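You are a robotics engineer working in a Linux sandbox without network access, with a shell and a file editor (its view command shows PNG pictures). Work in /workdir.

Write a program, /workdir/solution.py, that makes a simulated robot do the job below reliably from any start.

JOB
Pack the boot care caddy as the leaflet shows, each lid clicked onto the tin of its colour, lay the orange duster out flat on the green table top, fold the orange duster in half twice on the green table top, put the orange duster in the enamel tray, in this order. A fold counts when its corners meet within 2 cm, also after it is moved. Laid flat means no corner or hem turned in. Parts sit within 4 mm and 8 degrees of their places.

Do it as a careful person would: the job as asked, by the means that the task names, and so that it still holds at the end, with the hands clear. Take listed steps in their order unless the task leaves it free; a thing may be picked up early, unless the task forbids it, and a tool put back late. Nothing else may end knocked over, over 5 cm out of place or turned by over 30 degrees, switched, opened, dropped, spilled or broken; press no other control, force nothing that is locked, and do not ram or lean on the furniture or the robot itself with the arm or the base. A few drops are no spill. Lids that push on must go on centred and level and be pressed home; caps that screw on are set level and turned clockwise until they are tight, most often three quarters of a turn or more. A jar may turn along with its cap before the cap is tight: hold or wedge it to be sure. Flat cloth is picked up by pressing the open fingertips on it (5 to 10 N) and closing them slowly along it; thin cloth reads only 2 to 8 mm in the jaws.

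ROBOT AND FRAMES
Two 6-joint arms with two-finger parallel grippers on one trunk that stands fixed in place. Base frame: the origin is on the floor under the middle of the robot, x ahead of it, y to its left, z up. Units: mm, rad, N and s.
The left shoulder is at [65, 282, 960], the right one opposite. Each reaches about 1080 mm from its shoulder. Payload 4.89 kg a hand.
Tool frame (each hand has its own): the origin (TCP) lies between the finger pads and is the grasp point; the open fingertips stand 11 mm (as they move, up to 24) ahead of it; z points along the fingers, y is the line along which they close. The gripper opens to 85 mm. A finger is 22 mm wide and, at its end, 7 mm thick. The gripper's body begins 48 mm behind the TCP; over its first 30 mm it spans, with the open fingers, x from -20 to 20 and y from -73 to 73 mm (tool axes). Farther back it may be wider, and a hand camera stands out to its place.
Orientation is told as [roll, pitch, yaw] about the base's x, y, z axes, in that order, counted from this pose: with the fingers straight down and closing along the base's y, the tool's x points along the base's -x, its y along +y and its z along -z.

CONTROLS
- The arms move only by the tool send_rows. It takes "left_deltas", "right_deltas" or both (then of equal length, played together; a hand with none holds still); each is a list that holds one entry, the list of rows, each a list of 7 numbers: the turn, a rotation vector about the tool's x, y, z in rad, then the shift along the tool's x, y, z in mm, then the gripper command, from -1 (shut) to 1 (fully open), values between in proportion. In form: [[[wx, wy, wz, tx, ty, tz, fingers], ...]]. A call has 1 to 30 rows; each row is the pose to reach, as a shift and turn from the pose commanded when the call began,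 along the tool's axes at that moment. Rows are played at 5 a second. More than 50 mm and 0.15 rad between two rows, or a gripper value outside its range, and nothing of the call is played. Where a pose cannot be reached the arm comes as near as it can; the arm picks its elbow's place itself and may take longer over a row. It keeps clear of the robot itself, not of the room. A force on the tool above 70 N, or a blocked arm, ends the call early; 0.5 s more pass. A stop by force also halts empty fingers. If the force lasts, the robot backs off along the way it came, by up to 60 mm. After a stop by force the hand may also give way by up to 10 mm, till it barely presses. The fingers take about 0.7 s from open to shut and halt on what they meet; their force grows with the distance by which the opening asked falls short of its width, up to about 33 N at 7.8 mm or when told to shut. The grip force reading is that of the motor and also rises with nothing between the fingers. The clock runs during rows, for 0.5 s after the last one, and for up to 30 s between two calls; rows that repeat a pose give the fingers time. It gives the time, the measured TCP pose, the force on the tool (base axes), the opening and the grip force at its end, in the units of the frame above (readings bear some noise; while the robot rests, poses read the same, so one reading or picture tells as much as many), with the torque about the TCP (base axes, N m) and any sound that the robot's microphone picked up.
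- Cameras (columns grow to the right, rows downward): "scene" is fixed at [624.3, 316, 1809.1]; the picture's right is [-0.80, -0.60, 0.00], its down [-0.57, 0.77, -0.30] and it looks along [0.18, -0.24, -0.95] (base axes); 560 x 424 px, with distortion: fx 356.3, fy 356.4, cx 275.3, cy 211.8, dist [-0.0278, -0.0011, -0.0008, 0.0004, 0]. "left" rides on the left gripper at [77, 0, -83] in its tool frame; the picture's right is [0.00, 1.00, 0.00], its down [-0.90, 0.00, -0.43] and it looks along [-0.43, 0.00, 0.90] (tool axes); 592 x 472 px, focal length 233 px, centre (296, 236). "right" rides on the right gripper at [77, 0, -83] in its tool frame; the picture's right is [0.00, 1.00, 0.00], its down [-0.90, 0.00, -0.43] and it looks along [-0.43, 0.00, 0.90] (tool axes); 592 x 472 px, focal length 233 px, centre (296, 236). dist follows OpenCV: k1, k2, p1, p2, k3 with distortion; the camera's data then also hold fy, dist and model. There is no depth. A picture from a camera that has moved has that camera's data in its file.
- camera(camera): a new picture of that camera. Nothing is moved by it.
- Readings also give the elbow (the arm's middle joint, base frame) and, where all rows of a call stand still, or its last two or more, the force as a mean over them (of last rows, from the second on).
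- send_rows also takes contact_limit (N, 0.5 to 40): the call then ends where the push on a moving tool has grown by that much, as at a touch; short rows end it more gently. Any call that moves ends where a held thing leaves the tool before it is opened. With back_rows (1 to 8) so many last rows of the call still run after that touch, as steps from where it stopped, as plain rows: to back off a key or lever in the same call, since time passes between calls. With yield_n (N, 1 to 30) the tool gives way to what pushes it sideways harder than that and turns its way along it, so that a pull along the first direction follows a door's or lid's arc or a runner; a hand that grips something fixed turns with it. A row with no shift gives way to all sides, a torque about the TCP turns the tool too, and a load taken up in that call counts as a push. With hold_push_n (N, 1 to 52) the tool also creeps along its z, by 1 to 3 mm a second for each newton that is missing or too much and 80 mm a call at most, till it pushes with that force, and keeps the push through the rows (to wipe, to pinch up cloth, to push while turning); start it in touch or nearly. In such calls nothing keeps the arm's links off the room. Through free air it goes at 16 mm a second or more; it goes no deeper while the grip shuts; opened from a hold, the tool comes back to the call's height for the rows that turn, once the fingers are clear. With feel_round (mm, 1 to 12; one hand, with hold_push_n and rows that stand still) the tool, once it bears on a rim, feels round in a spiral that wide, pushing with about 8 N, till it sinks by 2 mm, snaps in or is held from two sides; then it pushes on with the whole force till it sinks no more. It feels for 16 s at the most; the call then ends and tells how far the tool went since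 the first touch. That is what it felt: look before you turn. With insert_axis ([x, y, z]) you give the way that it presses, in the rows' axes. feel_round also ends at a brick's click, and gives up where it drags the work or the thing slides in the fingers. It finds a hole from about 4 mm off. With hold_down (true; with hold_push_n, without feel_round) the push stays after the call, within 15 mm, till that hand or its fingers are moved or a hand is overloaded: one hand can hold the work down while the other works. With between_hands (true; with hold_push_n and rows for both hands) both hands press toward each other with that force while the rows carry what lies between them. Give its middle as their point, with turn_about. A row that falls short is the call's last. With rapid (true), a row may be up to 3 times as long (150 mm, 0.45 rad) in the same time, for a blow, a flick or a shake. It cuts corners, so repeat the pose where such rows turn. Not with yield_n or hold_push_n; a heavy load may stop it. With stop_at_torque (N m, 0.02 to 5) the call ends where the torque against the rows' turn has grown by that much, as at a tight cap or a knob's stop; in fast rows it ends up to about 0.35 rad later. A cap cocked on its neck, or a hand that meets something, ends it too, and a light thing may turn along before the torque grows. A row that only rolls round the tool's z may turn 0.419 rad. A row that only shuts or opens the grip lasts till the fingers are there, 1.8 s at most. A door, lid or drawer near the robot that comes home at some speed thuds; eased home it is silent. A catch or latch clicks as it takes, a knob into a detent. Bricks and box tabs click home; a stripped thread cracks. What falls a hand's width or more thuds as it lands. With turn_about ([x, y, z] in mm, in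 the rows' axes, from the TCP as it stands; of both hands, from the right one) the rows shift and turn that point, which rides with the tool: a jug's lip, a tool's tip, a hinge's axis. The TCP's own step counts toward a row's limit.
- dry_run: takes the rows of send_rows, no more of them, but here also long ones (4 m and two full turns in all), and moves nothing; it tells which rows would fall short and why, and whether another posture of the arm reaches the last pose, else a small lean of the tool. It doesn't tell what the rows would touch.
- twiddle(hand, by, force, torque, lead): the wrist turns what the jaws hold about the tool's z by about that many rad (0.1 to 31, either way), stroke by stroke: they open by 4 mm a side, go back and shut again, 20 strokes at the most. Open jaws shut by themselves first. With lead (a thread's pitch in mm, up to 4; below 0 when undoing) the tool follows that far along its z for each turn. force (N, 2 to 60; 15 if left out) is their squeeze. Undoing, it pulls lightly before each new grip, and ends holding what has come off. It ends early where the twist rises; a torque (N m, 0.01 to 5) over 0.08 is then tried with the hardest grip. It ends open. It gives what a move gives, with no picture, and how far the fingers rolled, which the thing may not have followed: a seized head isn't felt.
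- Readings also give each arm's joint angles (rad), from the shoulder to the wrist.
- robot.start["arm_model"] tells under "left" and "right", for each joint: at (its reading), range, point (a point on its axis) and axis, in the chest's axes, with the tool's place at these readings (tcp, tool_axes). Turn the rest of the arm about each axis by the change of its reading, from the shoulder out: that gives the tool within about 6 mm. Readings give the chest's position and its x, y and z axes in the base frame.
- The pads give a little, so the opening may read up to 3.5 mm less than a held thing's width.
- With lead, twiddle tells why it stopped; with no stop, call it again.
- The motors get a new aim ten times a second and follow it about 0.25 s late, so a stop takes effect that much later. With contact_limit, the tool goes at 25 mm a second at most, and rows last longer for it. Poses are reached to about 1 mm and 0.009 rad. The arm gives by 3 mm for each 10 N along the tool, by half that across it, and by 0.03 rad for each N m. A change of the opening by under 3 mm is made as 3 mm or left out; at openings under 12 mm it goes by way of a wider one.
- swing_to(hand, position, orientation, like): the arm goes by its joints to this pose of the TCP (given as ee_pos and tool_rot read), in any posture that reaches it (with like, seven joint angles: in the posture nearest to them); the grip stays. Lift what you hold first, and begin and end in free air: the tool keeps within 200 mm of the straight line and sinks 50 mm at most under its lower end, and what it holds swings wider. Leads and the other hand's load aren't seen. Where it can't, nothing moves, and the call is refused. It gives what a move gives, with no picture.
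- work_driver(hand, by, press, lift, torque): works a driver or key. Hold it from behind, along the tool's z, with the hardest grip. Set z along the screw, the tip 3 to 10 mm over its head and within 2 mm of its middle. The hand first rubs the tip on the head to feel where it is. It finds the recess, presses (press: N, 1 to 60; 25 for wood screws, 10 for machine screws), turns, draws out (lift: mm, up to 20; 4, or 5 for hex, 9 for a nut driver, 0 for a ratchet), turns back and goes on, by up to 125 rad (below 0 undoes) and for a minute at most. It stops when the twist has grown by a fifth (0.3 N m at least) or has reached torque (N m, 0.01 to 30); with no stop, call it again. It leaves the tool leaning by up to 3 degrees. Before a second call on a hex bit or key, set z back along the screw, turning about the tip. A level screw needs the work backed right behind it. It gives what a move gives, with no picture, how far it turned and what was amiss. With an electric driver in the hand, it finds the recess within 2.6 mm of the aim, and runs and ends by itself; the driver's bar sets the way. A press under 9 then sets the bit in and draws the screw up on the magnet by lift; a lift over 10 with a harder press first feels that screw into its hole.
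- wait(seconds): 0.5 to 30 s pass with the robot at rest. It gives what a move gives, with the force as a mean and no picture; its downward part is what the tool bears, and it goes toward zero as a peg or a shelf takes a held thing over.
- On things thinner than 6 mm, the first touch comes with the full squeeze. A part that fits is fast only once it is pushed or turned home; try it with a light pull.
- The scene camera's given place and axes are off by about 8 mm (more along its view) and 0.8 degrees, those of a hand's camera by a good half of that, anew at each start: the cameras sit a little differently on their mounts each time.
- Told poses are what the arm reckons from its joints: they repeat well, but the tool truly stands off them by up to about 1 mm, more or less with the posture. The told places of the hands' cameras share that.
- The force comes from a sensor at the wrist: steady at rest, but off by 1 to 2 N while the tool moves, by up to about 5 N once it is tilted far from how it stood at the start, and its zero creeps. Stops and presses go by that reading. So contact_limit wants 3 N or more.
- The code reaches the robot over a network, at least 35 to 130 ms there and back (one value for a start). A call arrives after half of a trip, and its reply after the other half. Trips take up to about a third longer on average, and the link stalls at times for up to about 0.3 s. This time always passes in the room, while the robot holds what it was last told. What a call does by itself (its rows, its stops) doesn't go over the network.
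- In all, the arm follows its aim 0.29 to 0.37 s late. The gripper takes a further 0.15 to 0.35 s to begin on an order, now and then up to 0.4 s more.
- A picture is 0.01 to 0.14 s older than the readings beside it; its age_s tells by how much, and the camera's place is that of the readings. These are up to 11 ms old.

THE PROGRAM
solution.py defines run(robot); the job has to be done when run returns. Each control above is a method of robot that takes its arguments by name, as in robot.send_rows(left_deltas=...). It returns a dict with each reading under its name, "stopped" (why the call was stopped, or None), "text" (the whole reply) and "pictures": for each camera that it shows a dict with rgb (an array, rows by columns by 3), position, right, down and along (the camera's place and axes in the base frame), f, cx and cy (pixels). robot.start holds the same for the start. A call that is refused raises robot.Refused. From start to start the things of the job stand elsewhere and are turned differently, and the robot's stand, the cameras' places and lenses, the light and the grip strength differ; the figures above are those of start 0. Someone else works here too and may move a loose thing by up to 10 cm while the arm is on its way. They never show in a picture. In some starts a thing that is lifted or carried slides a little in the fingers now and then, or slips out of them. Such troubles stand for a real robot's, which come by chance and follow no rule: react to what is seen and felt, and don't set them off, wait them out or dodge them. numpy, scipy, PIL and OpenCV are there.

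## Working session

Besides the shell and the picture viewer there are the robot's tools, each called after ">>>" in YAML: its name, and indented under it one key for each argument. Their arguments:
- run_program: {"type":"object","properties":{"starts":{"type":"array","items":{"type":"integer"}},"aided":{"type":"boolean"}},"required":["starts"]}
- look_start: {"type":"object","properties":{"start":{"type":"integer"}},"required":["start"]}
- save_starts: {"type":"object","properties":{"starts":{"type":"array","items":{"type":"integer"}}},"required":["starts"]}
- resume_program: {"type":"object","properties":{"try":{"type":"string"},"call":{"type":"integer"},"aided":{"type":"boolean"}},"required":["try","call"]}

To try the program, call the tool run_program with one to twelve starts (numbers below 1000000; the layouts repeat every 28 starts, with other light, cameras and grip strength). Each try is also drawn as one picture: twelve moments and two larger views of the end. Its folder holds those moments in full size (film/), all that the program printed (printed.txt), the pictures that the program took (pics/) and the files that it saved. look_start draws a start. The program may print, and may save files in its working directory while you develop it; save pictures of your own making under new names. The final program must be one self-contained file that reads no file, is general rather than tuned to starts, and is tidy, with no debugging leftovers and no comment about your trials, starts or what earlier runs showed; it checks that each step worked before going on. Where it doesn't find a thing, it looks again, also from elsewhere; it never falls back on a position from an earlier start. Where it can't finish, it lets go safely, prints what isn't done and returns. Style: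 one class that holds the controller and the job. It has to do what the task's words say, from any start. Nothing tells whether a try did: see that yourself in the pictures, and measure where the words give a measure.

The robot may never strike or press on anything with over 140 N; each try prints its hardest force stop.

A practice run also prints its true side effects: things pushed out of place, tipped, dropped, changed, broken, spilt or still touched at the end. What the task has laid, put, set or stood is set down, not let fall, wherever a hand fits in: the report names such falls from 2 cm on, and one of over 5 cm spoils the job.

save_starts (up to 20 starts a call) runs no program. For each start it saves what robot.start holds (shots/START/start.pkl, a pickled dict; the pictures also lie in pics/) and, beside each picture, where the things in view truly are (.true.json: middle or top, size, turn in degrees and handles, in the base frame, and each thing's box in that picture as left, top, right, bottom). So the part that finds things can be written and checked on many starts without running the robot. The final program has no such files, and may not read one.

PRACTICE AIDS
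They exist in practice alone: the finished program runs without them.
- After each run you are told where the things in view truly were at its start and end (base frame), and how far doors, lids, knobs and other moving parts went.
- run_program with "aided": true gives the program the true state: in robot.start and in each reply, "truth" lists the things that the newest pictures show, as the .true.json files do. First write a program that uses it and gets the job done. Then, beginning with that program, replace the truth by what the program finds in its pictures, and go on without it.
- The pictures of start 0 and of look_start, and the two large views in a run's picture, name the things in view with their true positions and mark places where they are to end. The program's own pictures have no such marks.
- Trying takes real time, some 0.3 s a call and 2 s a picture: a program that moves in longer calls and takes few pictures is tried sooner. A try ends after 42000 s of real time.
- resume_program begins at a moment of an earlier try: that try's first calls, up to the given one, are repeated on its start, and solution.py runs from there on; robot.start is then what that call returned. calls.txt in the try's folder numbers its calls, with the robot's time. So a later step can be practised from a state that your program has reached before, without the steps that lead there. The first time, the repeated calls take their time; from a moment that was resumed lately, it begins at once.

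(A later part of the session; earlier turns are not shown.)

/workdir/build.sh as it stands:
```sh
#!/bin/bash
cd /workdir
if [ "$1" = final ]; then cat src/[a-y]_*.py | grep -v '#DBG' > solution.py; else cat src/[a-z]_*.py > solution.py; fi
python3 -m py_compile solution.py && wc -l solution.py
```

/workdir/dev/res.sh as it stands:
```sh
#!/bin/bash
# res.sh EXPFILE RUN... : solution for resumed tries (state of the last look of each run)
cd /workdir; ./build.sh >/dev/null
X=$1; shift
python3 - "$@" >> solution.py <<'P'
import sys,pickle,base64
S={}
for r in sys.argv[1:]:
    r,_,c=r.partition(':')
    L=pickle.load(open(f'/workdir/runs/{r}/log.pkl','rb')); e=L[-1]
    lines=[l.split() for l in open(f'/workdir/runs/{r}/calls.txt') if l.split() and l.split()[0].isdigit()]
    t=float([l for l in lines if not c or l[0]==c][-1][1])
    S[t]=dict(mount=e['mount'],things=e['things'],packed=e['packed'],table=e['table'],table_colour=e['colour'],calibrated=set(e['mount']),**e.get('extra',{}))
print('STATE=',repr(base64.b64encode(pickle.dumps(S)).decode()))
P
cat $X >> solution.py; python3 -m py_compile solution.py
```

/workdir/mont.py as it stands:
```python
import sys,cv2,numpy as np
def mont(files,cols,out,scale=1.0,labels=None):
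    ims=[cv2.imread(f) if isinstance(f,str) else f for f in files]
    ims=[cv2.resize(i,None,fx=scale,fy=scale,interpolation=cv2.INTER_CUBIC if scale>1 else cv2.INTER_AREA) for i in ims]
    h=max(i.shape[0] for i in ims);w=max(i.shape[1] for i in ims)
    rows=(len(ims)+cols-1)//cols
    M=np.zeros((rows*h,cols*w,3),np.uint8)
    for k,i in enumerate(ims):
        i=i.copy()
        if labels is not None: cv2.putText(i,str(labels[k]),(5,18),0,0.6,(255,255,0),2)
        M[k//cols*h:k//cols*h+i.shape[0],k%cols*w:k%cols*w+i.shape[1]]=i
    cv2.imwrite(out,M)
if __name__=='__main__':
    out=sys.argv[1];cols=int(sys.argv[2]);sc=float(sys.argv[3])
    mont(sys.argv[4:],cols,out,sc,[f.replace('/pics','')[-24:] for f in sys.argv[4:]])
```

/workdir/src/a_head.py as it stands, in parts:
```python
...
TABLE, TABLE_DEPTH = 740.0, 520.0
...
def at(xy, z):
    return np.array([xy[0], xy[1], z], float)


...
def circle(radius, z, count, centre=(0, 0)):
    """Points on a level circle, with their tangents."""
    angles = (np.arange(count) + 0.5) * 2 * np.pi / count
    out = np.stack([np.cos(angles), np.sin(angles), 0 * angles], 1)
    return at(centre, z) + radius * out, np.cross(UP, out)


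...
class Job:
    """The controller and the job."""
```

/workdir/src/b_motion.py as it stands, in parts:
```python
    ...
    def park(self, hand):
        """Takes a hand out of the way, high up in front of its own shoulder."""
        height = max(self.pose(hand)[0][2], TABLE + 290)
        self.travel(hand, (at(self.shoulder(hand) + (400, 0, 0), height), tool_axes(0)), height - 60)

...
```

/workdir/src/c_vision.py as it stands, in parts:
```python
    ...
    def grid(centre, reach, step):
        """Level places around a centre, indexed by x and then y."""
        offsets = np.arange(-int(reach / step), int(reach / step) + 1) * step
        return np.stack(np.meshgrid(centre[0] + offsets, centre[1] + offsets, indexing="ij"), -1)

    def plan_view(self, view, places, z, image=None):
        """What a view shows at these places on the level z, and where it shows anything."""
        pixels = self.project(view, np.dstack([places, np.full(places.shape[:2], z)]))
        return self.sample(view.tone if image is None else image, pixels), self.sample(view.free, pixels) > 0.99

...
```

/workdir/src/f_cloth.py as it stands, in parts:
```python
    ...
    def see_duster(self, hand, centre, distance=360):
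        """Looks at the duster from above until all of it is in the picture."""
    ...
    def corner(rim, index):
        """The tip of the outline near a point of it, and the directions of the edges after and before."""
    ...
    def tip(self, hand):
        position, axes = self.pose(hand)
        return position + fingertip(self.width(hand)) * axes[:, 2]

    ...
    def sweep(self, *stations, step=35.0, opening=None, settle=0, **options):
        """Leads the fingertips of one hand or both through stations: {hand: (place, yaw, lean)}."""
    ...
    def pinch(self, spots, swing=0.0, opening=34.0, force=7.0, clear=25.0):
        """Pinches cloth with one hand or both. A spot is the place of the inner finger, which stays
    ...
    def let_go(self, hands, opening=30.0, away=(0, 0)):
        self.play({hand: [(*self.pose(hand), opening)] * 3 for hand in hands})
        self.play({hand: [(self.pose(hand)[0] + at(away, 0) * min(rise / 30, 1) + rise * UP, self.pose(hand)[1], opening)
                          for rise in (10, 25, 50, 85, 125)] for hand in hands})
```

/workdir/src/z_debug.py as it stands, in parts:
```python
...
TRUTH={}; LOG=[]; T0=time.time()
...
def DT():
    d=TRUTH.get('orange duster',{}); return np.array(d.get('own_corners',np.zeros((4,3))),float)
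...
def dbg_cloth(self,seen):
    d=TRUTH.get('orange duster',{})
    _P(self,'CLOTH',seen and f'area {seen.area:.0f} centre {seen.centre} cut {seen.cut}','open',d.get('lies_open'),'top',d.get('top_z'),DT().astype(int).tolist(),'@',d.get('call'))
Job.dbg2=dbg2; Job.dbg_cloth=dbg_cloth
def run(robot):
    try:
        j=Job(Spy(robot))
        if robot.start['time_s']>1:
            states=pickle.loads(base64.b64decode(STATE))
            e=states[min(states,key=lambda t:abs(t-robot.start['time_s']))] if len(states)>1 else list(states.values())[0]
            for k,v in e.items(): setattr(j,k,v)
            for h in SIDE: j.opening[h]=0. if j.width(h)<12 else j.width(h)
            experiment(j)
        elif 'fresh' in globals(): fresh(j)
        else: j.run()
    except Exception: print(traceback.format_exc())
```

>>> run_program:
  starts: [1,11,23,25]
  aided: true

```text
start 1: the program ran to its end; ended at 34 s after 26 calls; force stops 0; side effects: bc tray is still touched; bc cloth is still touched; picture: runs/013_start1/film.png
truly, at the start (base frame, mm): boot care caddy middle [957.0, 293.0, 753.0], turned -122.0 degrees; black polish tin middle [697.0, 294.0, 757.0], turned -1.0 degrees; red polish tin middle [669.0, 93.0, 757.0], turned -62.0 degrees; green polish tin middle [748.0, 166.0, 757.0], turned -89.0 degrees; black shoe brush middle [810.0, 232.0, 757.0], turned -88.0 degrees; yellow shoe brush middle [769.0, 386.0, 757.0], turned -92.0 degrees; leather oil bottle middle [864.0, 10.0, 777.0], turned 19.0 degrees; black tin lid middle [677.0, 193.0, 746.0], turned -95.0 degrees; red tin lid middle [642.0, 383.0, 746.0], turned -79.0 degrees; green tin lid middle [763.0, -63.0, 746.0], turned -130.0 degrees; orange duster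 middle [938.0, -393.0, 763.0], its own corners [[994.0, -317.0, 747.0], [1004.0, -378.0, 753.0], [832.0, -404.0, 741.0], [897.0, -298.0, 745.0]], 27% lying open; green table top top [850.0, -260.0, 740.0], turned -90.0 degrees; tray top [727.0, -347.0, 744.0], turned -91.0 degrees; enamel tray middle [727.0, -347.0, 752.0], turned -91.0 degrees
truly, at the end (base frame, mm): boot care caddy middle [957.0, 293.0, 753.0], turned -122.0 degrees; black polish tin middle [697.0, 294.0, 757.0], turned -1.0 degrees; red polish tin middle [669.0, 93.0, 757.0], turned -62.0 degrees; green polish tin middle [748.0, 166.0, 757.0], turned -89.0 degrees; black shoe brush middle [810.0, 232.0, 757.0], turned -88.0 degrees; yellow shoe brush middle [769.0, 386.0, 757.0], turned -92.0 degrees; leather oil bottle middle [864.0, 10.0, 777.0], turned 19.0 degrees; black tin lid middle [677.0, 193.0, 746.0], turned -95.0 degrees; red tin lid middle [642.0, 383.0, 746.0], turned -79.0 degrees; green tin lid middle [763.0, -63.0, 746.0], turned -130.0 degrees; orange duster middle [947.0, -373.0, 1017.0], its own corners [[951.0, -362.0, 882.0], [953.0, -390.0, 890.0], [884.0, -353.0, 985.0], [938.0, -326.0, 980.0]], 13% lying open; green table top top [850.0, -260.0, 740.0], turned -90.0 degrees; tray top [728.0, -348.0, 744.0], turned -91.0 degrees; enamel tray middle [728.0, -348.0, 752.0], turned -91.0 degrees; rusty toothed disc middle [880.0, -590.0, 746.0], turned -90.0 degrees; leaflet middle [1184.0, -435.0, 873.0], turned -90.0 degrees

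start 11: the program ran to its end; ended at 37 s after 26 calls; force stops 0; side effects: bc tray is still touched; bc cloth is still touched; picture: runs/013_start11/film.png
truly, at the start (base frame, mm): boot care caddy middle [917.0, 186.0, 753.0], turned -92.0 degrees; black polish tin middle [770.0, -9.0, 757.0], turned -104.0 degrees; red polish tin middle [668.0, 138.0, 757.0], turned -89.0 degrees; green polish tin middle [753.0, 159.0, 757.0], turned -52.0 degrees; black shoe brush middle [785.0, 323.0, 757.0], turned 172.0 degrees; yellow shoe brush middle [803.0, 402.0, 757.0], turned -33.0 degrees; leather oil bottle middle [649.0, -71.0, 777.0], turned -125.0 degrees; black tin lid middle [649.0, 217.0, 746.0], turned -9.0 degrees; red tin lid middle [648.0, 374.0, 746.0], turned -104.0 degrees; green tin lid middle [659.0, 293.0, 746.0], turned -90.0 degrees; orange duster middle [939.0, -324.0, 765.0], its own corners [[1007.0, -254.0, 744.0], [1018.0, -316.0, 749.0], [845.0, -329.0, 741.0], [915.0, -247.0, 748.0]], 25% lying open; green table top top [850.0, -260.0, 740.0], turned -90.0 degrees; tray top [739.0, -307.0, 744.0], turned -99.0 degrees; enamel tray middle [739.0, -307.0, 752.0], turned -99.0 degrees
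truly, at the end (base frame, mm): boot care caddy middle [917.0, 186.0, 753.0], turned -92.0 degrees; black polish tin middle [770.0, -9.0, 757.0], turned -104.0 degrees; red polish tin middle [668.0, 138.0, 757.0], turned -89.0 degrees; green polish tin middle [753.0, 159.0, 757.0], turned -52.0 degrees; black shoe brush middle [785.0, 323.0, 757.0], turned 172.0 degrees; yellow shoe brush middle [803.0, 402.0, 757.0], turned -33.0 degrees; black tin lid middle [649.0, 217.0, 746.0], turned -9.0 degrees; red tin lid middle [648.0, 374.0, 746.0], turned -104.0 degrees; green tin lid middle [659.0, 293.0, 746.0], turned -90.0 degrees; orange duster middle [947.0, -312.0, 1036.0], its own corners [[922.0, -328.0, 910.0], [966.0, -361.0, 913.0], [892.0, -278.0, 992.0], [941.0, -273.0, 993.0]], 13% lying open; green table top top [850.0, -260.0, 740.0], turned -90.0 degrees; tray top [739.0, -307.0, 744.0], turned -99.0 degrees; enamel tray middle [739.0, -307.0, 752.0], turned -99.0 degrees; rusty toothed disc middle [880.0, -590.0, 746.0], turned -90.0 degrees; leaflet middle [1184.0, -435.0, 873.0], turned -90.0 degrees

start 23: the program ran to its end; ended at 36 s after 26 calls; force stops 0; side effects: bc tray is still touched; bc cloth is still touched; picture: runs/013_start23/film.png
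truly, at the start (base frame, mm): boot care caddy middle [935.0, 182.0, 753.0], turned -89.0 degrees; black polish tin middle [737.0, 289.0, 757.0], turned -96.0 degrees; red polish tin middle [816.0, 249.0, 757.0], turned -29.0 degrees; green polish tin middle [740.0, 385.0, 757.0], turned -99.0 degrees; black shoe brush middle [750.0, 151.0, 757.0], turned -168.0 degrees; yellow shoe brush middle [807.0, 371.0, 757.0], turned -88.0 degrees; leather oil bottle middle [791.0, -40.0, 777.0], turned 62.0 degrees; black tin lid middle [771.0, 51.0, 746.0], turned 163.0 degrees; red tin lid middle [640.0, 385.0, 746.0], turned 4.0 degrees; green tin lid middle [649.0, 237.0, 746.0], turned -77.0 degrees; orange duster middle [938.0, -355.0, 764.0], its own corners [[1019.0, -285.0, 755.0], [1014.0, -360.0, 744.0], [832.0, -346.0, 741.0], [908.0, -253.0, 744.0]], 28% lying open; green table top top [850.0, -260.0, 740.0], turned -90.0 degrees; tray top [727.0, -310.0, 744.0], turned -95.0 degrees; enamel tray middle [727.0, -310.0, 752.0], turned -95.0 degrees
truly, at the end (base frame, mm): boot care caddy middle [935.0, 182.0, 753.0], turned -89.0 degrees; black polish tin middle [737.0, 289.0, 757.0], turned -96.0 degrees; red polish tin middle [816.0, 249.0, 757.0], turned -29.0 degrees; green polish tin middle [740.0, 385.0, 757.0], turned -99.0 degrees; black shoe brush middle [750.0, 151.0, 757.0], turned -168.0 degrees; yellow shoe brush middle [807.0, 371.0, 757.0], turned -88.0 degrees; leather oil bottle middle [791.0, -40.0, 777.0], turned 62.0 degrees; black tin lid middle [771.0, 51.0, 746.0], turned 163.0 degrees; red tin lid middle [640.0, 385.0, 746.0], turned 4.0 degrees; green tin lid middle [649.0, 237.0, 746.0], turned -77.0 degrees; orange duster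 middle [951.0, -339.0, 1038.0], its own corners [[945.0, -347.0, 919.0], [971.0, -381.0, 908.0], [883.0, -344.0, 989.0], [977.0, -305.0, 1015.0]], 13% lying open; green table top top [850.0, -260.0, 740.0], turned -90.0 degrees; tray top [728.0, -310.0, 744.0], turned -95.0 degrees; enamel tray middle [728.0, -310.0, 752.0], turned -95.0 degrees; rusty toothed disc middle [880.0, -590.0, 746.0], turned -90.0 degrees; leaflet middle [1184.0, -435.0, 873.0], turned -90.0 degrees

start 25: the program ran to its end; ended at 35 s after 26 calls; force stops 0; side effects: bc tray is still touched; bc cloth is still touched; picture: runs/013_start25/film.png
truly, at the start (base frame, mm): boot care caddy middle [924.0, 208.0, 753.0], turned 80.0 degrees; black polish tin middle [743.0, 326.0, 757.0], turned -113.0 degrees; red polish tin middle [727.0, 228.0, 757.0], turned 84.0 degrees; green polish tin middle [662.0, 305.0, 757.0], turned 92.0 degrees; black shoe brush middle [808.0, 248.0, 757.0], turned -90.0 degrees; yellow shoe brush middle [808.0, 376.0, 757.0], turned -87.0 degrees; leather oil bottle middle [740.0, -28.0, 777.0], turned -106.0 degrees; black tin lid middle [726.0, 73.0, 746.0], turned -177.0 degrees; red tin lid middle [643.0, 154.0, 746.0], turned 28.0 degrees; green tin lid middle [657.0, 388.0, 746.0], turned -115.0 degrees; orange duster middle [938.0, -340.0, 763.0], its own corners [[1023.0, -273.0, 744.0], [1026.0, -338.0, 744.0], [852.0, -335.0, 741.0], [924.0, -251.0, 747.0]], 26% lying open; green table top top [850.0, -260.0, 740.0], turned -90.0 degrees; tray top [738.0, -380.0, 744.0], turned -86.0 degrees; enamel tray middle [738.0, -380.0, 752.0], turned -86.0 degrees
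truly, at the end (base frame, mm): boot care caddy middle [924.0, 208.0, 753.0], turned 80.0 degrees; black polish tin middle [743.0, 326.0, 757.0], turned -113.0 degrees; red polish tin middle [727.0, 228.0, 757.0], turned 84.0 degrees; green polish tin middle [662.0, 305.0, 757.0], turned 92.0 degrees; black shoe brush middle [808.0, 248.0, 757.0], turned -90.0 degrees; yellow shoe brush middle [808.0, 376.0, 757.0], turned -87.0 degrees; leather oil bottle middle [740.0, -28.0, 777.0], turned -106.0 degrees; black tin lid middle [726.0, 73.0, 746.0], turned -177.0 degrees; red tin lid middle [643.0, 154.0, 746.0], turned 28.0 degrees; green tin lid middle [657.0, 388.0, 746.0], turned -115.0 degrees; orange duster middle [957.0, -321.0, 1033.0], its own corners [[948.0, -311.0, 924.0], [987.0, -349.0, 900.0], [903.0, -271.0, 972.0], [935.0, -304.0, 1010.0]], 14% lying open; green table top top [850.0, -260.0, 740.0], turned -90.0 degrees; tray top [739.0, -381.0, 744.0], turned -86.0 degrees; enamel tray middle [739.0, -381.0, 752.0], turned -86.0 degrees; rusty toothed disc middle [880.0, -590.0, 746.0], turned -90.0 degrees; roller stand middle [790.0, -725.0, 816.0], turned -90.0 degrees
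```

```bash
cd /workdir && for s in 1 11 23 25; do echo == $s; grep -v -e CLOTH -e ' tray ' runs/013_start$s/dbg.txt | cut -c1-200; done; cat src/z_debug.py | grep -n experiment
```

```text
== 1
   [4 t=8.0] stopped in row 1 (left hand): the force on the tool changed by as much as was asked; the commanded pose now lies on the row's line, as far along as the tool got
  6 t=10 r=20 held left tip [ 711.4 -328.   749.2] F [-5.8  7.1 33.2] w 0.0 |
  9 t=17 r=44 pressed left tip [ 711.3 -328.   749.2] F [-5.5  6.6 34.3] w 0.0 | right tip [ 898.7 -392.8  744.2] F [-1.6  0.   8. ] w 40.9 |
 10 t=20 r=66 pinched left tip [ 711.3 -328.   749.2] F [-5.7  6.6 34.2] w 0.0 | right tip [ 899.1 -376.   744.3] F [ 0.  -5.2  7.2] w 2.5 |
 12 t=22 r=80 40 left tip [ 711.4 -328.   749.2] F [-6.2  6.9 34.5] w 0.0 | right tip [ 916.8 -370.6  775.8] F [ 0.3  0.3 -0.5] w 2.5 |
 14 t=24 r=94 70 left tip [ 711.4 -328.   749.2] F [-5.8  7.2 34.7] w 0.0 | right tip [ 928.  -372.8  809.9] F [-1.1 -0.6 -1.3] w 2.5 |
 16 t=25 r=108 100 left tip [ 711.5 -328.1  749.2] F [-5.5  6.8 34.4] w 0.0 | right tip [ 927.  -373.7  838.3] F [-3.9 -0.8 -4. ] w 2.5 |
 18 t=27 r=127 130 left tip [ 711.9 -328.2  749.2] F [-4.8  6.  34.1] w 0.0 | right tip [ 928.8 -372.3  871.5] F [-0.1 -0.5 -0.5] w 2.5 |
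 20 t=28 r=140 160 left tip [ 711.9 -328.2  749.2] F [-4.7  5.9 34. ] w 0.0 | right tip [ 928.  -372.9  899.6] F [0.3 0.7 0.2] w 2.5 |
 22 t=30 r=154 200 left tip [ 711.9 -328.2  749.2] F [-4.7  5.7 34. ] w 0.0 | right tip [ 927.9 -373.5  940. ] F [ 0.  -0.3 -1. ] w 2.5 |
 24 t=31 r=164 250 left tip [ 711.9 -328.2  749.2] F [-4.5  6.1 34.2] w 0.0 | right tip [ 927.8 -372.4  990.3] F [ 0.7 -0.5 -0.5] w 2.5 |
 26 t=34 r=181 380 left tip [ 711.9 -328.2  749.2] F [-4.2  5.7 33.9] w 0.0 | right tip [ 927.3 -373.1 1120.1] F [ 1.9 -0.8  1.7] w 2.5 |
== 11
   [4 t=7.9] stopped in row 1 (left hand): the force on the tool changed by as much as was asked; the commanded pose now lies on the row's line, as far along as the tool got
  6 t=10 r=23 held left tip [ 722.  -289.3  749.2] F [-7.3  7.5 33.4] w 0.0 |
  9 t=18 r=57 pressed left tip [ 722.1 -289.3  749.2] F [-7.   7.5 34.6] w 0.0 | right tip [ 900.  -324.2  745.6] F [ 1.1 -0.4  4.6] w 40.6 |
 10 t=21 r=90 pinched left tip [ 722.1 -289.3  749.2] F [-7.1  7.8 34.7] w 0.0 | right tip [ 900.4 -306.6  745.2] F [ 0.2 -4.9  7.2] w 7.0 |
 12 t=23 r=112 40 left tip [ 722.  -289.4  749.2] F [-7.2  7.8 34.8] w 0.0 | right tip [ 918.1 -301.1  775.9] F [ 0.1 -0.1  0.1] w 7.0 |
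 14 t=25 r=138 70 left tip [ 722.  -289.4  749.2] F [-7.7  7.7 35. ] w 0.0 | right tip [ 929.2 -305.3  810.2] F [-1.4 -0.3 -1.1] w 2.9 |
 16 t=27 r=154 100 left tip [ 722.3 -289.4  749.2] F [-7.   7.4 34.5] w 0.0 | right tip [ 928.8 -303.3  839.4] F [ 0.1 -0.3  0.1] w 2.9 |
 18 t=29 r=170 130 left tip [ 722.3 -289.4  749.2] F [-7.1  7.4 34.9] w 0.0 | right tip [ 929.5 -304.   870.3] F [-0.1 -0.2 -0.2] w 2.9 |
 20 t=31 r=182 160 left tip [ 722.3 -289.4  749.2] F [-6.4  7.4 34.5] w 0.0 | right tip [ 928.2 -304.3  900.1] F [-0.1  0.   0. ] w 2.9 |
 22 t=32 r=194 200 left tip [ 722.3 -289.4  749.2] F [-6.9  7.5 34.8] w 0.0 | right tip [ 929.3 -303.8  938.9] F [-0.2 -0.2 -0.7] w 2.9 |
 24 t=34 r=206 250 left tip [ 722.3 -289.4  749.2] F [-7.2  7.6 34.4] w 0.0 | right tip [ 928.9 -304.2  990.7] F [-0.1  0.  -0.3] w 2.9 |
 26 t=36 r=223 380 left tip [ 722.3 -289.4  749.2] F [-6.9  7.3 34.7] w 0.0 | right tip [ 929.1 -304.7 1120.2] F [-0.4 -0.1 -0.4] w 2.9 |
== 23
   [4 t=7.9] stopped in row 1 (left hand): the force on the tool changed by as much as was asked; the commanded pose now lies on the row's line, as far along as the tool got
  6 t=10 r=24 held left tip [ 710.3 -291.7  749.2] F [-6.   5.8 34.5] w 0.0 |
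  9 t=18 r=54 pressed left tip [ 710.3 -291.7  749.2] F [-5.6  5.7 34. ] w 0.0 | right tip [ 897.9 -354.3  744.2] F [-0.6  0.1  7.6] w 40.3 |
 10 t=21 r=79 pinched left tip [ 710.2 -291.7  749.2] F [-5.7  5.7 33.9] w 0.0 | right tip [ 898.6 -336.6  744.3] F [-0.9 -3.7  6.6] w 2.3 |
 12 t=23 r=98 40 left tip [ 710.3 -291.7  749.1] F [-5.9  5.8 34.3] w 0.0 | right tip [ 917.  -333.5  776.2] F [ 0.3  0.4 -0.8] w 2.3 |
 14 t=25 r=112 70 left tip [ 710.3 -291.7  749.1] F [-6.4  5.7 34.4] w 0.0 | right tip [ 928.  -334.8  809.7] F [-1.5  1.  -1.2] w 2.3 |
 16 t=26 r=132 100 left tip [ 710.5 -291.8  749.1] F [-5.4  5.3 34.2] w 0.0 | right tip [ 926.5 -335.6  838.3] F [-5.3  0.5 -4.1] w 2.3 |
 18 t=28 r=150 130 left tip [ 710.9 -291.9  749.2] F [-4.6  5.1 34.2] w 0.0 | right tip [ 930.  -335.   871.4] F [-0.3  1.1 -1.5] w 2.3 |
 20 t=30 r=164 160 left tip [ 710.9 -291.9  749.2] F [-4.8  4.9 34.1] w 0.0 | right tip [ 927.9 -333.9  900. ] F [-0.3  0.6 -1.8] w 2.3 |
 22 t=32 r=175 200 left tip [ 710.9 -291.9  749.2] F [-4.6  4.9 33.9] w 0.0 | right tip [ 927.7 -335.5  939.8] F [-0.1 -0.2 -1.1] w 2.3 |
 24 t=33 r=187 250 left tip [ 710.9 -291.9  749.2] F [-4.8  5.1 34.3] w 0.0 | right tip [ 927.8 -335.5  990. ] F [ 0.   0.6 -1. ] w 2.3 |
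 26 t=36 r=207 380 left tip [ 710.9 -291.9  749.2] F [-4.5  5.2 34.3] w 0.0 | right tip [ 928.2 -334.  1119.9] F [-1.4  1.8 -1.7] w 2.3 |
== 25
   [4 t=7.8] stopped in row 1 (left hand): the force on the tool changed by as much as was asked; the commanded pose now lies on the row's line, as far along as the tool got
  6 t=9 r=21 held left tip [ 722.6 -361.2  749.3] F [-6.7  4.4 33.8] w 0.0 |
  9 t=18 r=50 pressed left tip [ 722.6 -361.3  749.2] F [-7.2  4.8 35.7] w 0.0 | right tip [ 898.  -339.4  745.1] F [0.  1.2 3.9] w 40.4 |
 10 t=21 r=79 pinched left tip [ 722.5 -361.3  749.2] F [-6.7  4.6 35.7] w 0.0 | right tip [ 898.6 -322.8  745.2] F [-0.7 -5.2  7.3] w 3.2 |
 12 t=22 r=95 40 left tip [ 722.6 -361.3  749.2] F [-7.   4.8 35.6] w 0.0 | right tip [ 917.  -316.8  776.4] F [ 0.2  0.6 -0.5] w 2.9 |
 14 t=24 r=110 70 left tip [ 722.6 -361.3  749.2] F [-6.8  4.7 35.6] w 0.0 | right tip [ 928.  -320.3  809.8] F [ 0.3  0.4 -0.9] w 2.9 |
 16 t=26 r=128 100 left tip [ 722.6 -361.3  749.2] F [-6.8  4.8 35.6] w 0.0 | right tip [ 927.7 -320.1  839.4] F [-0.3  0.3 -0.9] w 2.9 |
 18 t=28 r=147 130 left tip [ 722.6 -361.3  749.2] F [-6.8  4.7 35.8] w 0.0 | right tip [ 927.6 -319.4  869.6] F [-2.3 -0.2 -3.2] w 2.9 |
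 20 t=29 r=162 160 left tip [ 722.8 -361.4  749.2] F [-6.4  4.3 35.2] w 0.0 | right tip [ 928.7 -320.6  900.3] F [-0.4  0.  -0.5] w 2.9 |
 22 t=31 r=172 200 left tip [ 722.8 -361.4  749.2] F [-6.2  4.4 35.6] w 0.0 | right tip [ 928.  -319.9  939.9] F [ 0.  -0.4 -0.7] w 2.9 |
 24 t=33 r=184 250 left tip [ 722.8 -361.4  749.2] F [-6.2  4.8 35.8] w 0.0 | right tip [ 928.  -319.5  990.4] F [ 0.7  0.8 -1.1] w 2.9 |
 26 t=35 r=201 380 left tip [ 722.8 -361.5  749.2] F [-6.3  4.7 35. ] w 0.0 | right tip [ 927.9 -319.6 1119.5] F [ 0.1  0.8 -1.1] w 2.9 |
70:            experiment(j)
```

```bash
cd /workdir && python3 - <<'E'
s=open('src/z_debug.py').read()
s=s.replace("""DT().astype(int).tolist(),'@',d.get('call'))
""","""DT().astype(int).tolist(),'@',d.get('call'))
    if seen is None: return
    c=np.round(seen.centre); pl=self.grid(c,220,1)
    im=np.ascontiguousarray(self.plan_view(seen.view,pl,TABLE+2,np.asarray(seen.view.lens['rgb']))[0][::-1,::-1,::-1])
    px=lambda p:(int(220-(p[1]-c[1])),int(220-(p[0]-c[0])))
    for q in seen.rim[::4]: cv2.circle(im,px(q),0,(255,255,0),-1)
    for k,q in enumerate(DT()): cv2.circle(im,px(q),3,(255,0,0),1); cv2.putText(im,f'{k}:{q[2]-740:.0f}',px(q+(0,-5,0)),0,.4,(255,0,0),1)
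    cv2.putText(im,f"{self.robot.n} c{c.astype(int)} A{seen.area/650.25:.0f} open {d.get('lies_open')} top {d.get('top_z',0)-740:.0f}",(3,432),0,.45,(0,0,0),1)
    self.last=(im,px,f'cloth_{self.robot.n:03}.png'); cv2.imwrite(self.last[2],im)
def dbg_spots(self,spots):
    im,px,name=self.last
    for h,(p,u,*_) in spots.items():
        cv2.arrowedLine(im,px(p-34*u),px(p),(0,0,255) if h=='right' else (0,160,0),2)
    cv2.imwrite(name,im)
Job.dbg_spots=dbg_spots
""")
open('src/z_debug.py','w').write(s)
E
cat > dev/x5.py <<'E'
Z=np.zeros(3)
def look(j,c):
    j.park('right'); return j.see_duster('left',np.array(c,float))
def extreme(j,s,d): return j.corner(s.rim,int(np.argmax(s.rim@np.array(d,float))))
def experiment(j):
    j.park('left'); j.look('scene')
    d=np.array(TRUTH['orange duster']['centre']); p=d[:2]+(-40,20)
    y=j.pinch({'right':(p,np.array([0,1.]))},opening=40,clear=80)['right']
    def st(x,yy,z): return {'right':(at((x,yy),TABLE+z),y,Z)}
    j.sweep(st(*p,330),st(730,-70,330),settle=3); j.look('scene'); j.dbg_cloth(None)
    j.sweep(st(730,-60,270),st(720,170,50),st(720,240,12),step=25); j.let_go(['right'])
    s=look(j,(720,100)); C=extreme(j,s,(0,-1))
    spots={'right':(C.tip+44*C.inward,C.inward)}; j.dbg_spots(spots); j.P(C)
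    j.park('left')
    y=j.pinch(spots)['right']; p=j.tip('right')[:2]
    j.sweep(st(*p,390),st(730,-70,390),settle=3); j.look('scene'); j.dbg_cloth(None)
    j.sweep(st(730,-60,350),st(720,230,50),st(720,310,12),step=25); j.let_go(['right'])
    s=look(j,(720,150))
E
dev/res.sh dev/x5.py 008_start115 008_start126 008_start124
```

```text
(no output)
```

>>> resume_program:
  try: "008_start115"
  call: 156
  aided: true

```text
start 115: the program ran to its end; ended at 331 s after 27 calls; force stops 0; side effects: none; picture: runs/014_start115/film.png
truly, at the start (base frame, mm): boot care caddy middle [936.0, 190.0, 753.0], turned 76.0 degrees; black polish tin middle [743.0, 296.0, 757.0], turned -90.0 degrees; red polish tin middle [744.0, 192.0, 757.0], turned -102.0 degrees; green polish tin middle [711.0, 374.0, 757.0], turned -86.0 degrees; black shoe brush middle [812.0, 224.0, 757.0], turned -83.0 degrees; yellow shoe brush middle [817.0, 342.0, 757.0], turned -87.0 degrees; leather oil bottle middle [828.0, -19.0, 777.0], turned 43.0 degrees; black tin lid middle [785.0, 71.0, 746.0], turned -173.0 degrees; red tin lid middle [631.0, 355.0, 746.0], turned 164.0 degrees; green tin lid middle [669.0, 270.0, 746.0], turned 100.0 degrees; orange duster middle [950.0, -360.0, 761.0], its own corners [[1054.0, -294.0, 753.0], [1027.0, -343.0, 751.0], [846.0, -359.0, 741.0], [910.0, -263.0, 745.0]], 28% lying open; green table top top [850.0, -260.0, 740.0], turned -90.0 degrees; tray top [717.0, -239.0, 744.0], turned -96.0 degrees; enamel tray middle [717.0, -239.0, 752.0], turned -96.0 degrees; roller wing nut middle [790.0, -725.0, 883.0], turned -90.0 degrees; end collar middle [790.0, -725.0, 866.0], turned -90.0 degrees
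truly, at the end (base frame, mm): boot care caddy middle [937.0, 190.0, 753.0], turned 76.0 degrees; black polish tin middle [894.0, 106.0, 769.0], turned -98.0 degrees; red polish tin middle [909.0, 173.0, 769.0], turned -97.0 degrees; green polish tin middle [926.0, 238.0, 769.0], turned -106.0 degrees; black shoe brush middle [956.0, 123.0, 769.0], turned 76.0 degrees; yellow shoe brush middle [986.0, 243.0, 769.0], turned -104.0 degrees; leather oil bottle middle [940.0, 296.0, 789.0], turned 119.0 degrees; black tin lid middle [894.0, 106.0, 783.0], turned -169.0 degrees; red tin lid middle [909.0, 173.0, 783.0], turned -179.0 degrees; green tin lid middle [926.0, 238.0, 783.0], turned 128.0 degrees; orange duster middle [725.0, 162.0, 748.0], its own corners [[720.0, 77.0, 745.0], [713.0, 290.0, 742.0], [716.0, 86.0, 744.0], [713.0, 0.0, 743.0]], 46% lying open; green table top top [850.0, -260.0, 740.0], turned -90.0 degrees; tray top [717.0, -239.0, 744.0], turned -96.0 degrees; enamel tray middle [717.0, -239.0, 752.0], turned -96.0 degrees
```

>>> resume_program:
  try: "008_start126"
  call: 174
  aided: true

```text
start 126: the program ran to its end; ended at 343 s after 27 calls; force stops 0; side effects: none; picture: runs/015_start126/film.png
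truly, at the start (base frame, mm): boot care caddy middle [928.0, 141.0, 753.0], turned 104.0 degrees; black polish tin middle [721.0, 298.0, 757.0], turned 11.0 degrees; red polish tin middle [651.0, 220.0, 757.0], turned -103.0 degrees; green polish tin middle [751.0, 393.0, 757.0], turned -97.0 degrees; black shoe brush middle [749.0, 178.0, 757.0], turned -101.0 degrees; yellow shoe brush middle [862.0, 367.0, 757.0], turned -79.0 degrees; leather oil bottle middle [796.0, 82.0, 777.0], turned 53.0 degrees; black tin lid middle [649.0, 427.0, 746.0], turned -14.0 degrees; red tin lid middle [637.0, 298.0, 746.0], turned -176.0 degrees; green tin lid middle [675.0, 57.0, 746.0], turned -166.0 degrees; orange duster middle [956.0, -359.0, 762.0], its own corners [[1018.0, -285.0, 744.0], [1033.0, -343.0, 749.0], [842.0, -368.0, 741.0], [925.0, -268.0, 747.0]], 26% lying open; green table top top [850.0, -260.0, 740.0], turned -90.0 degrees; tray top [745.0, -221.0, 744.0], turned -105.0 degrees; enamel tray middle [745.0, -221.0, 752.0], turned -105.0 degrees
truly, at the end (base frame, mm): boot care caddy middle [934.0, 139.0, 753.0], turned 105.0 degrees; black polish tin middle [935.0, 45.0, 769.0], turned -5.0 degrees; red polish tin middle [919.0, 109.0, 769.0], turned -117.0 degrees; green polish tin middle [902.0, 176.0, 769.0], turned -114.0 degrees; black shoe brush middle [984.0, 86.0, 769.0], turned 105.0 degrees; yellow shoe brush middle [953.0, 208.0, 769.0], turned -75.0 degrees; leather oil bottle middle [887.0, 233.0, 789.0], turned 13.0 degrees; black tin lid middle [935.0, 45.0, 783.0], turned -41.0 degrees; red tin lid middle [919.0, 109.0, 783.0], turned 157.0 degrees; green tin lid middle [902.0, 176.0, 783.0], turned -164.0 degrees; orange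 duster middle [731.0, 140.0, 750.0], its own corners [[791.0, 57.0, 761.0], [741.0, 304.0, 762.0], [657.0, 121.0, 741.0], [731.0, -10.0, 741.0]], 37% lying open; green table top top [850.0, -260.0, 740.0], turned -90.0 degrees; tray top [745.0, -221.0, 744.0], turned -105.0 degrees; enamel tray middle [745.0, -221.0, 752.0], turned -105.0 degrees
```

```bash
cd /workdir; ls -d runs/01[4-9]*; for r in runs/014* runs/015*; do cat $r/printed.txt | tail -5; cut -c1-220 $r/dbg.txt; ls $r; done
```

```text
runs/014_start115
runs/015_start126
  5 t=271 r=473 pressed right tip [ 910.6 -360.1  744.9] F [0.  0.5 3.7] w 40.3 |
  6 t=274 r=495 pinched right tip [ 910.8 -341.6  744.1] F [ 0.4 -3.4  5.8] w 4.0 |
  8 t=280 r=532 CLOTH None open 0.14 top 1097.0 [[733, -50, 883], [793, -115, 868], [648, -99, 959], [745, -65, 985]] @ 8
 14 t=296 r=611 CLOTH area 30872 centre [738.1 158.6] cut False open 0.34 top 783.0 [[708, 81, 741], [767, 25, 741], [629, 127, 741], [714, 163, 744]] @ 14
 14 t=296 r=611 namespace(tip=array([765.3,  28.1]), index=193, after=array([0.6, 0.8]), before=array([-0.6,  0.8]), inward=array([-0.,  1.]), angle=np.float64(1.2394369382686155))
 18 t=306 r=643 pressed right tip [765.2  55.7 741.1] F [-0.5  0.3  7.5] w 34.0 |
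 19 t=308 r=667 pinched right tip [765.8  71.5 740.9] F [-0.2 -1.6  7. ] w 2.3 |
 21 t=313 r=700 CLOTH None open 0.16 top 1143.0 [[735, -106, 895], [729, -79, 1111], [748, -112, 915], [744, -41, 767]] @ 21
 27 t=331 r=770 CLOTH area 40424 centre [725.9 158.3] cut False open 0.46 top 771.0 [[720, 77, 745], [713, 290, 742], [716, 86, 744], [713, 0, 743]] @ 27
calls.txt
cloth_014.png
cloth_027.png
dbg.txt
film
film.png
log.pkl
pics
printed.txt
solution.py
  5 t=284 r=590 pressed right tip [ 916.6 -358.2  744.4] F [1.  1.1 6.4] w 40.5 |
  6 t=288 r=609 pinched right tip [ 916.7 -341.1  744.5] F [ 0.1 -4.6  6.7] w 3.2 |
  8 t=293 r=641 CLOTH None open 0.15 top 1089.0 [[724, -77, 840], [761, -107, 856], [666, -27, 976], [769, -17, 952]] @ 8
 14 t=309 r=690 CLOTH area 31069 centre [727.4 148.9] cut False open 0.36 top 784.0 [[699, 14, 741], [720, 29, 743], [649, 167, 741], [794, 133, 741]] @ 14
 14 t=309 r=690 namespace(tip=array([698.5,  15.5]), index=184, after=array([0.9, 0.4]), before=array([-0.3,  0.9]), inward=array([0.4, 0.9]), angle=np.float64(1.554849409441407))
 18 t=318 r=715 pressed right tip [709.5  41.1 740.9] F [-1.2 -0.6  8.8] w 34.8 |
 19 t=321 r=731 pinched right tip [717.1  55.1 741. ] F [-0.8 -2.   7.8] w 2.4 |
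 21 t=325 r=759 CLOTH None open 0.16 top 1145.0 [[792, -61, 876], [749, -76, 1133], [714, -87, 884], [740, -59, 752]] @ 21
 27 t=343 r=823 CLOTH area 32621 centre [728.9 139.3] cut False open 0.37 top 771.0 [[791, 57, 761], [741, 304, 762], [657, 121, 741], [731, -10, 741]] @ 27
calls.txt
cloth_014.png
cloth_027.png
dbg.txt
film
film.png
log.pkl
pics
printed.txt
solution.py
```

```bash
cd /workdir; python3 mont.py v/a.png 4 1 runs/014_start115/cloth_*.png runs/015_start126/cloth_*.png
```

```text
(no output)
```

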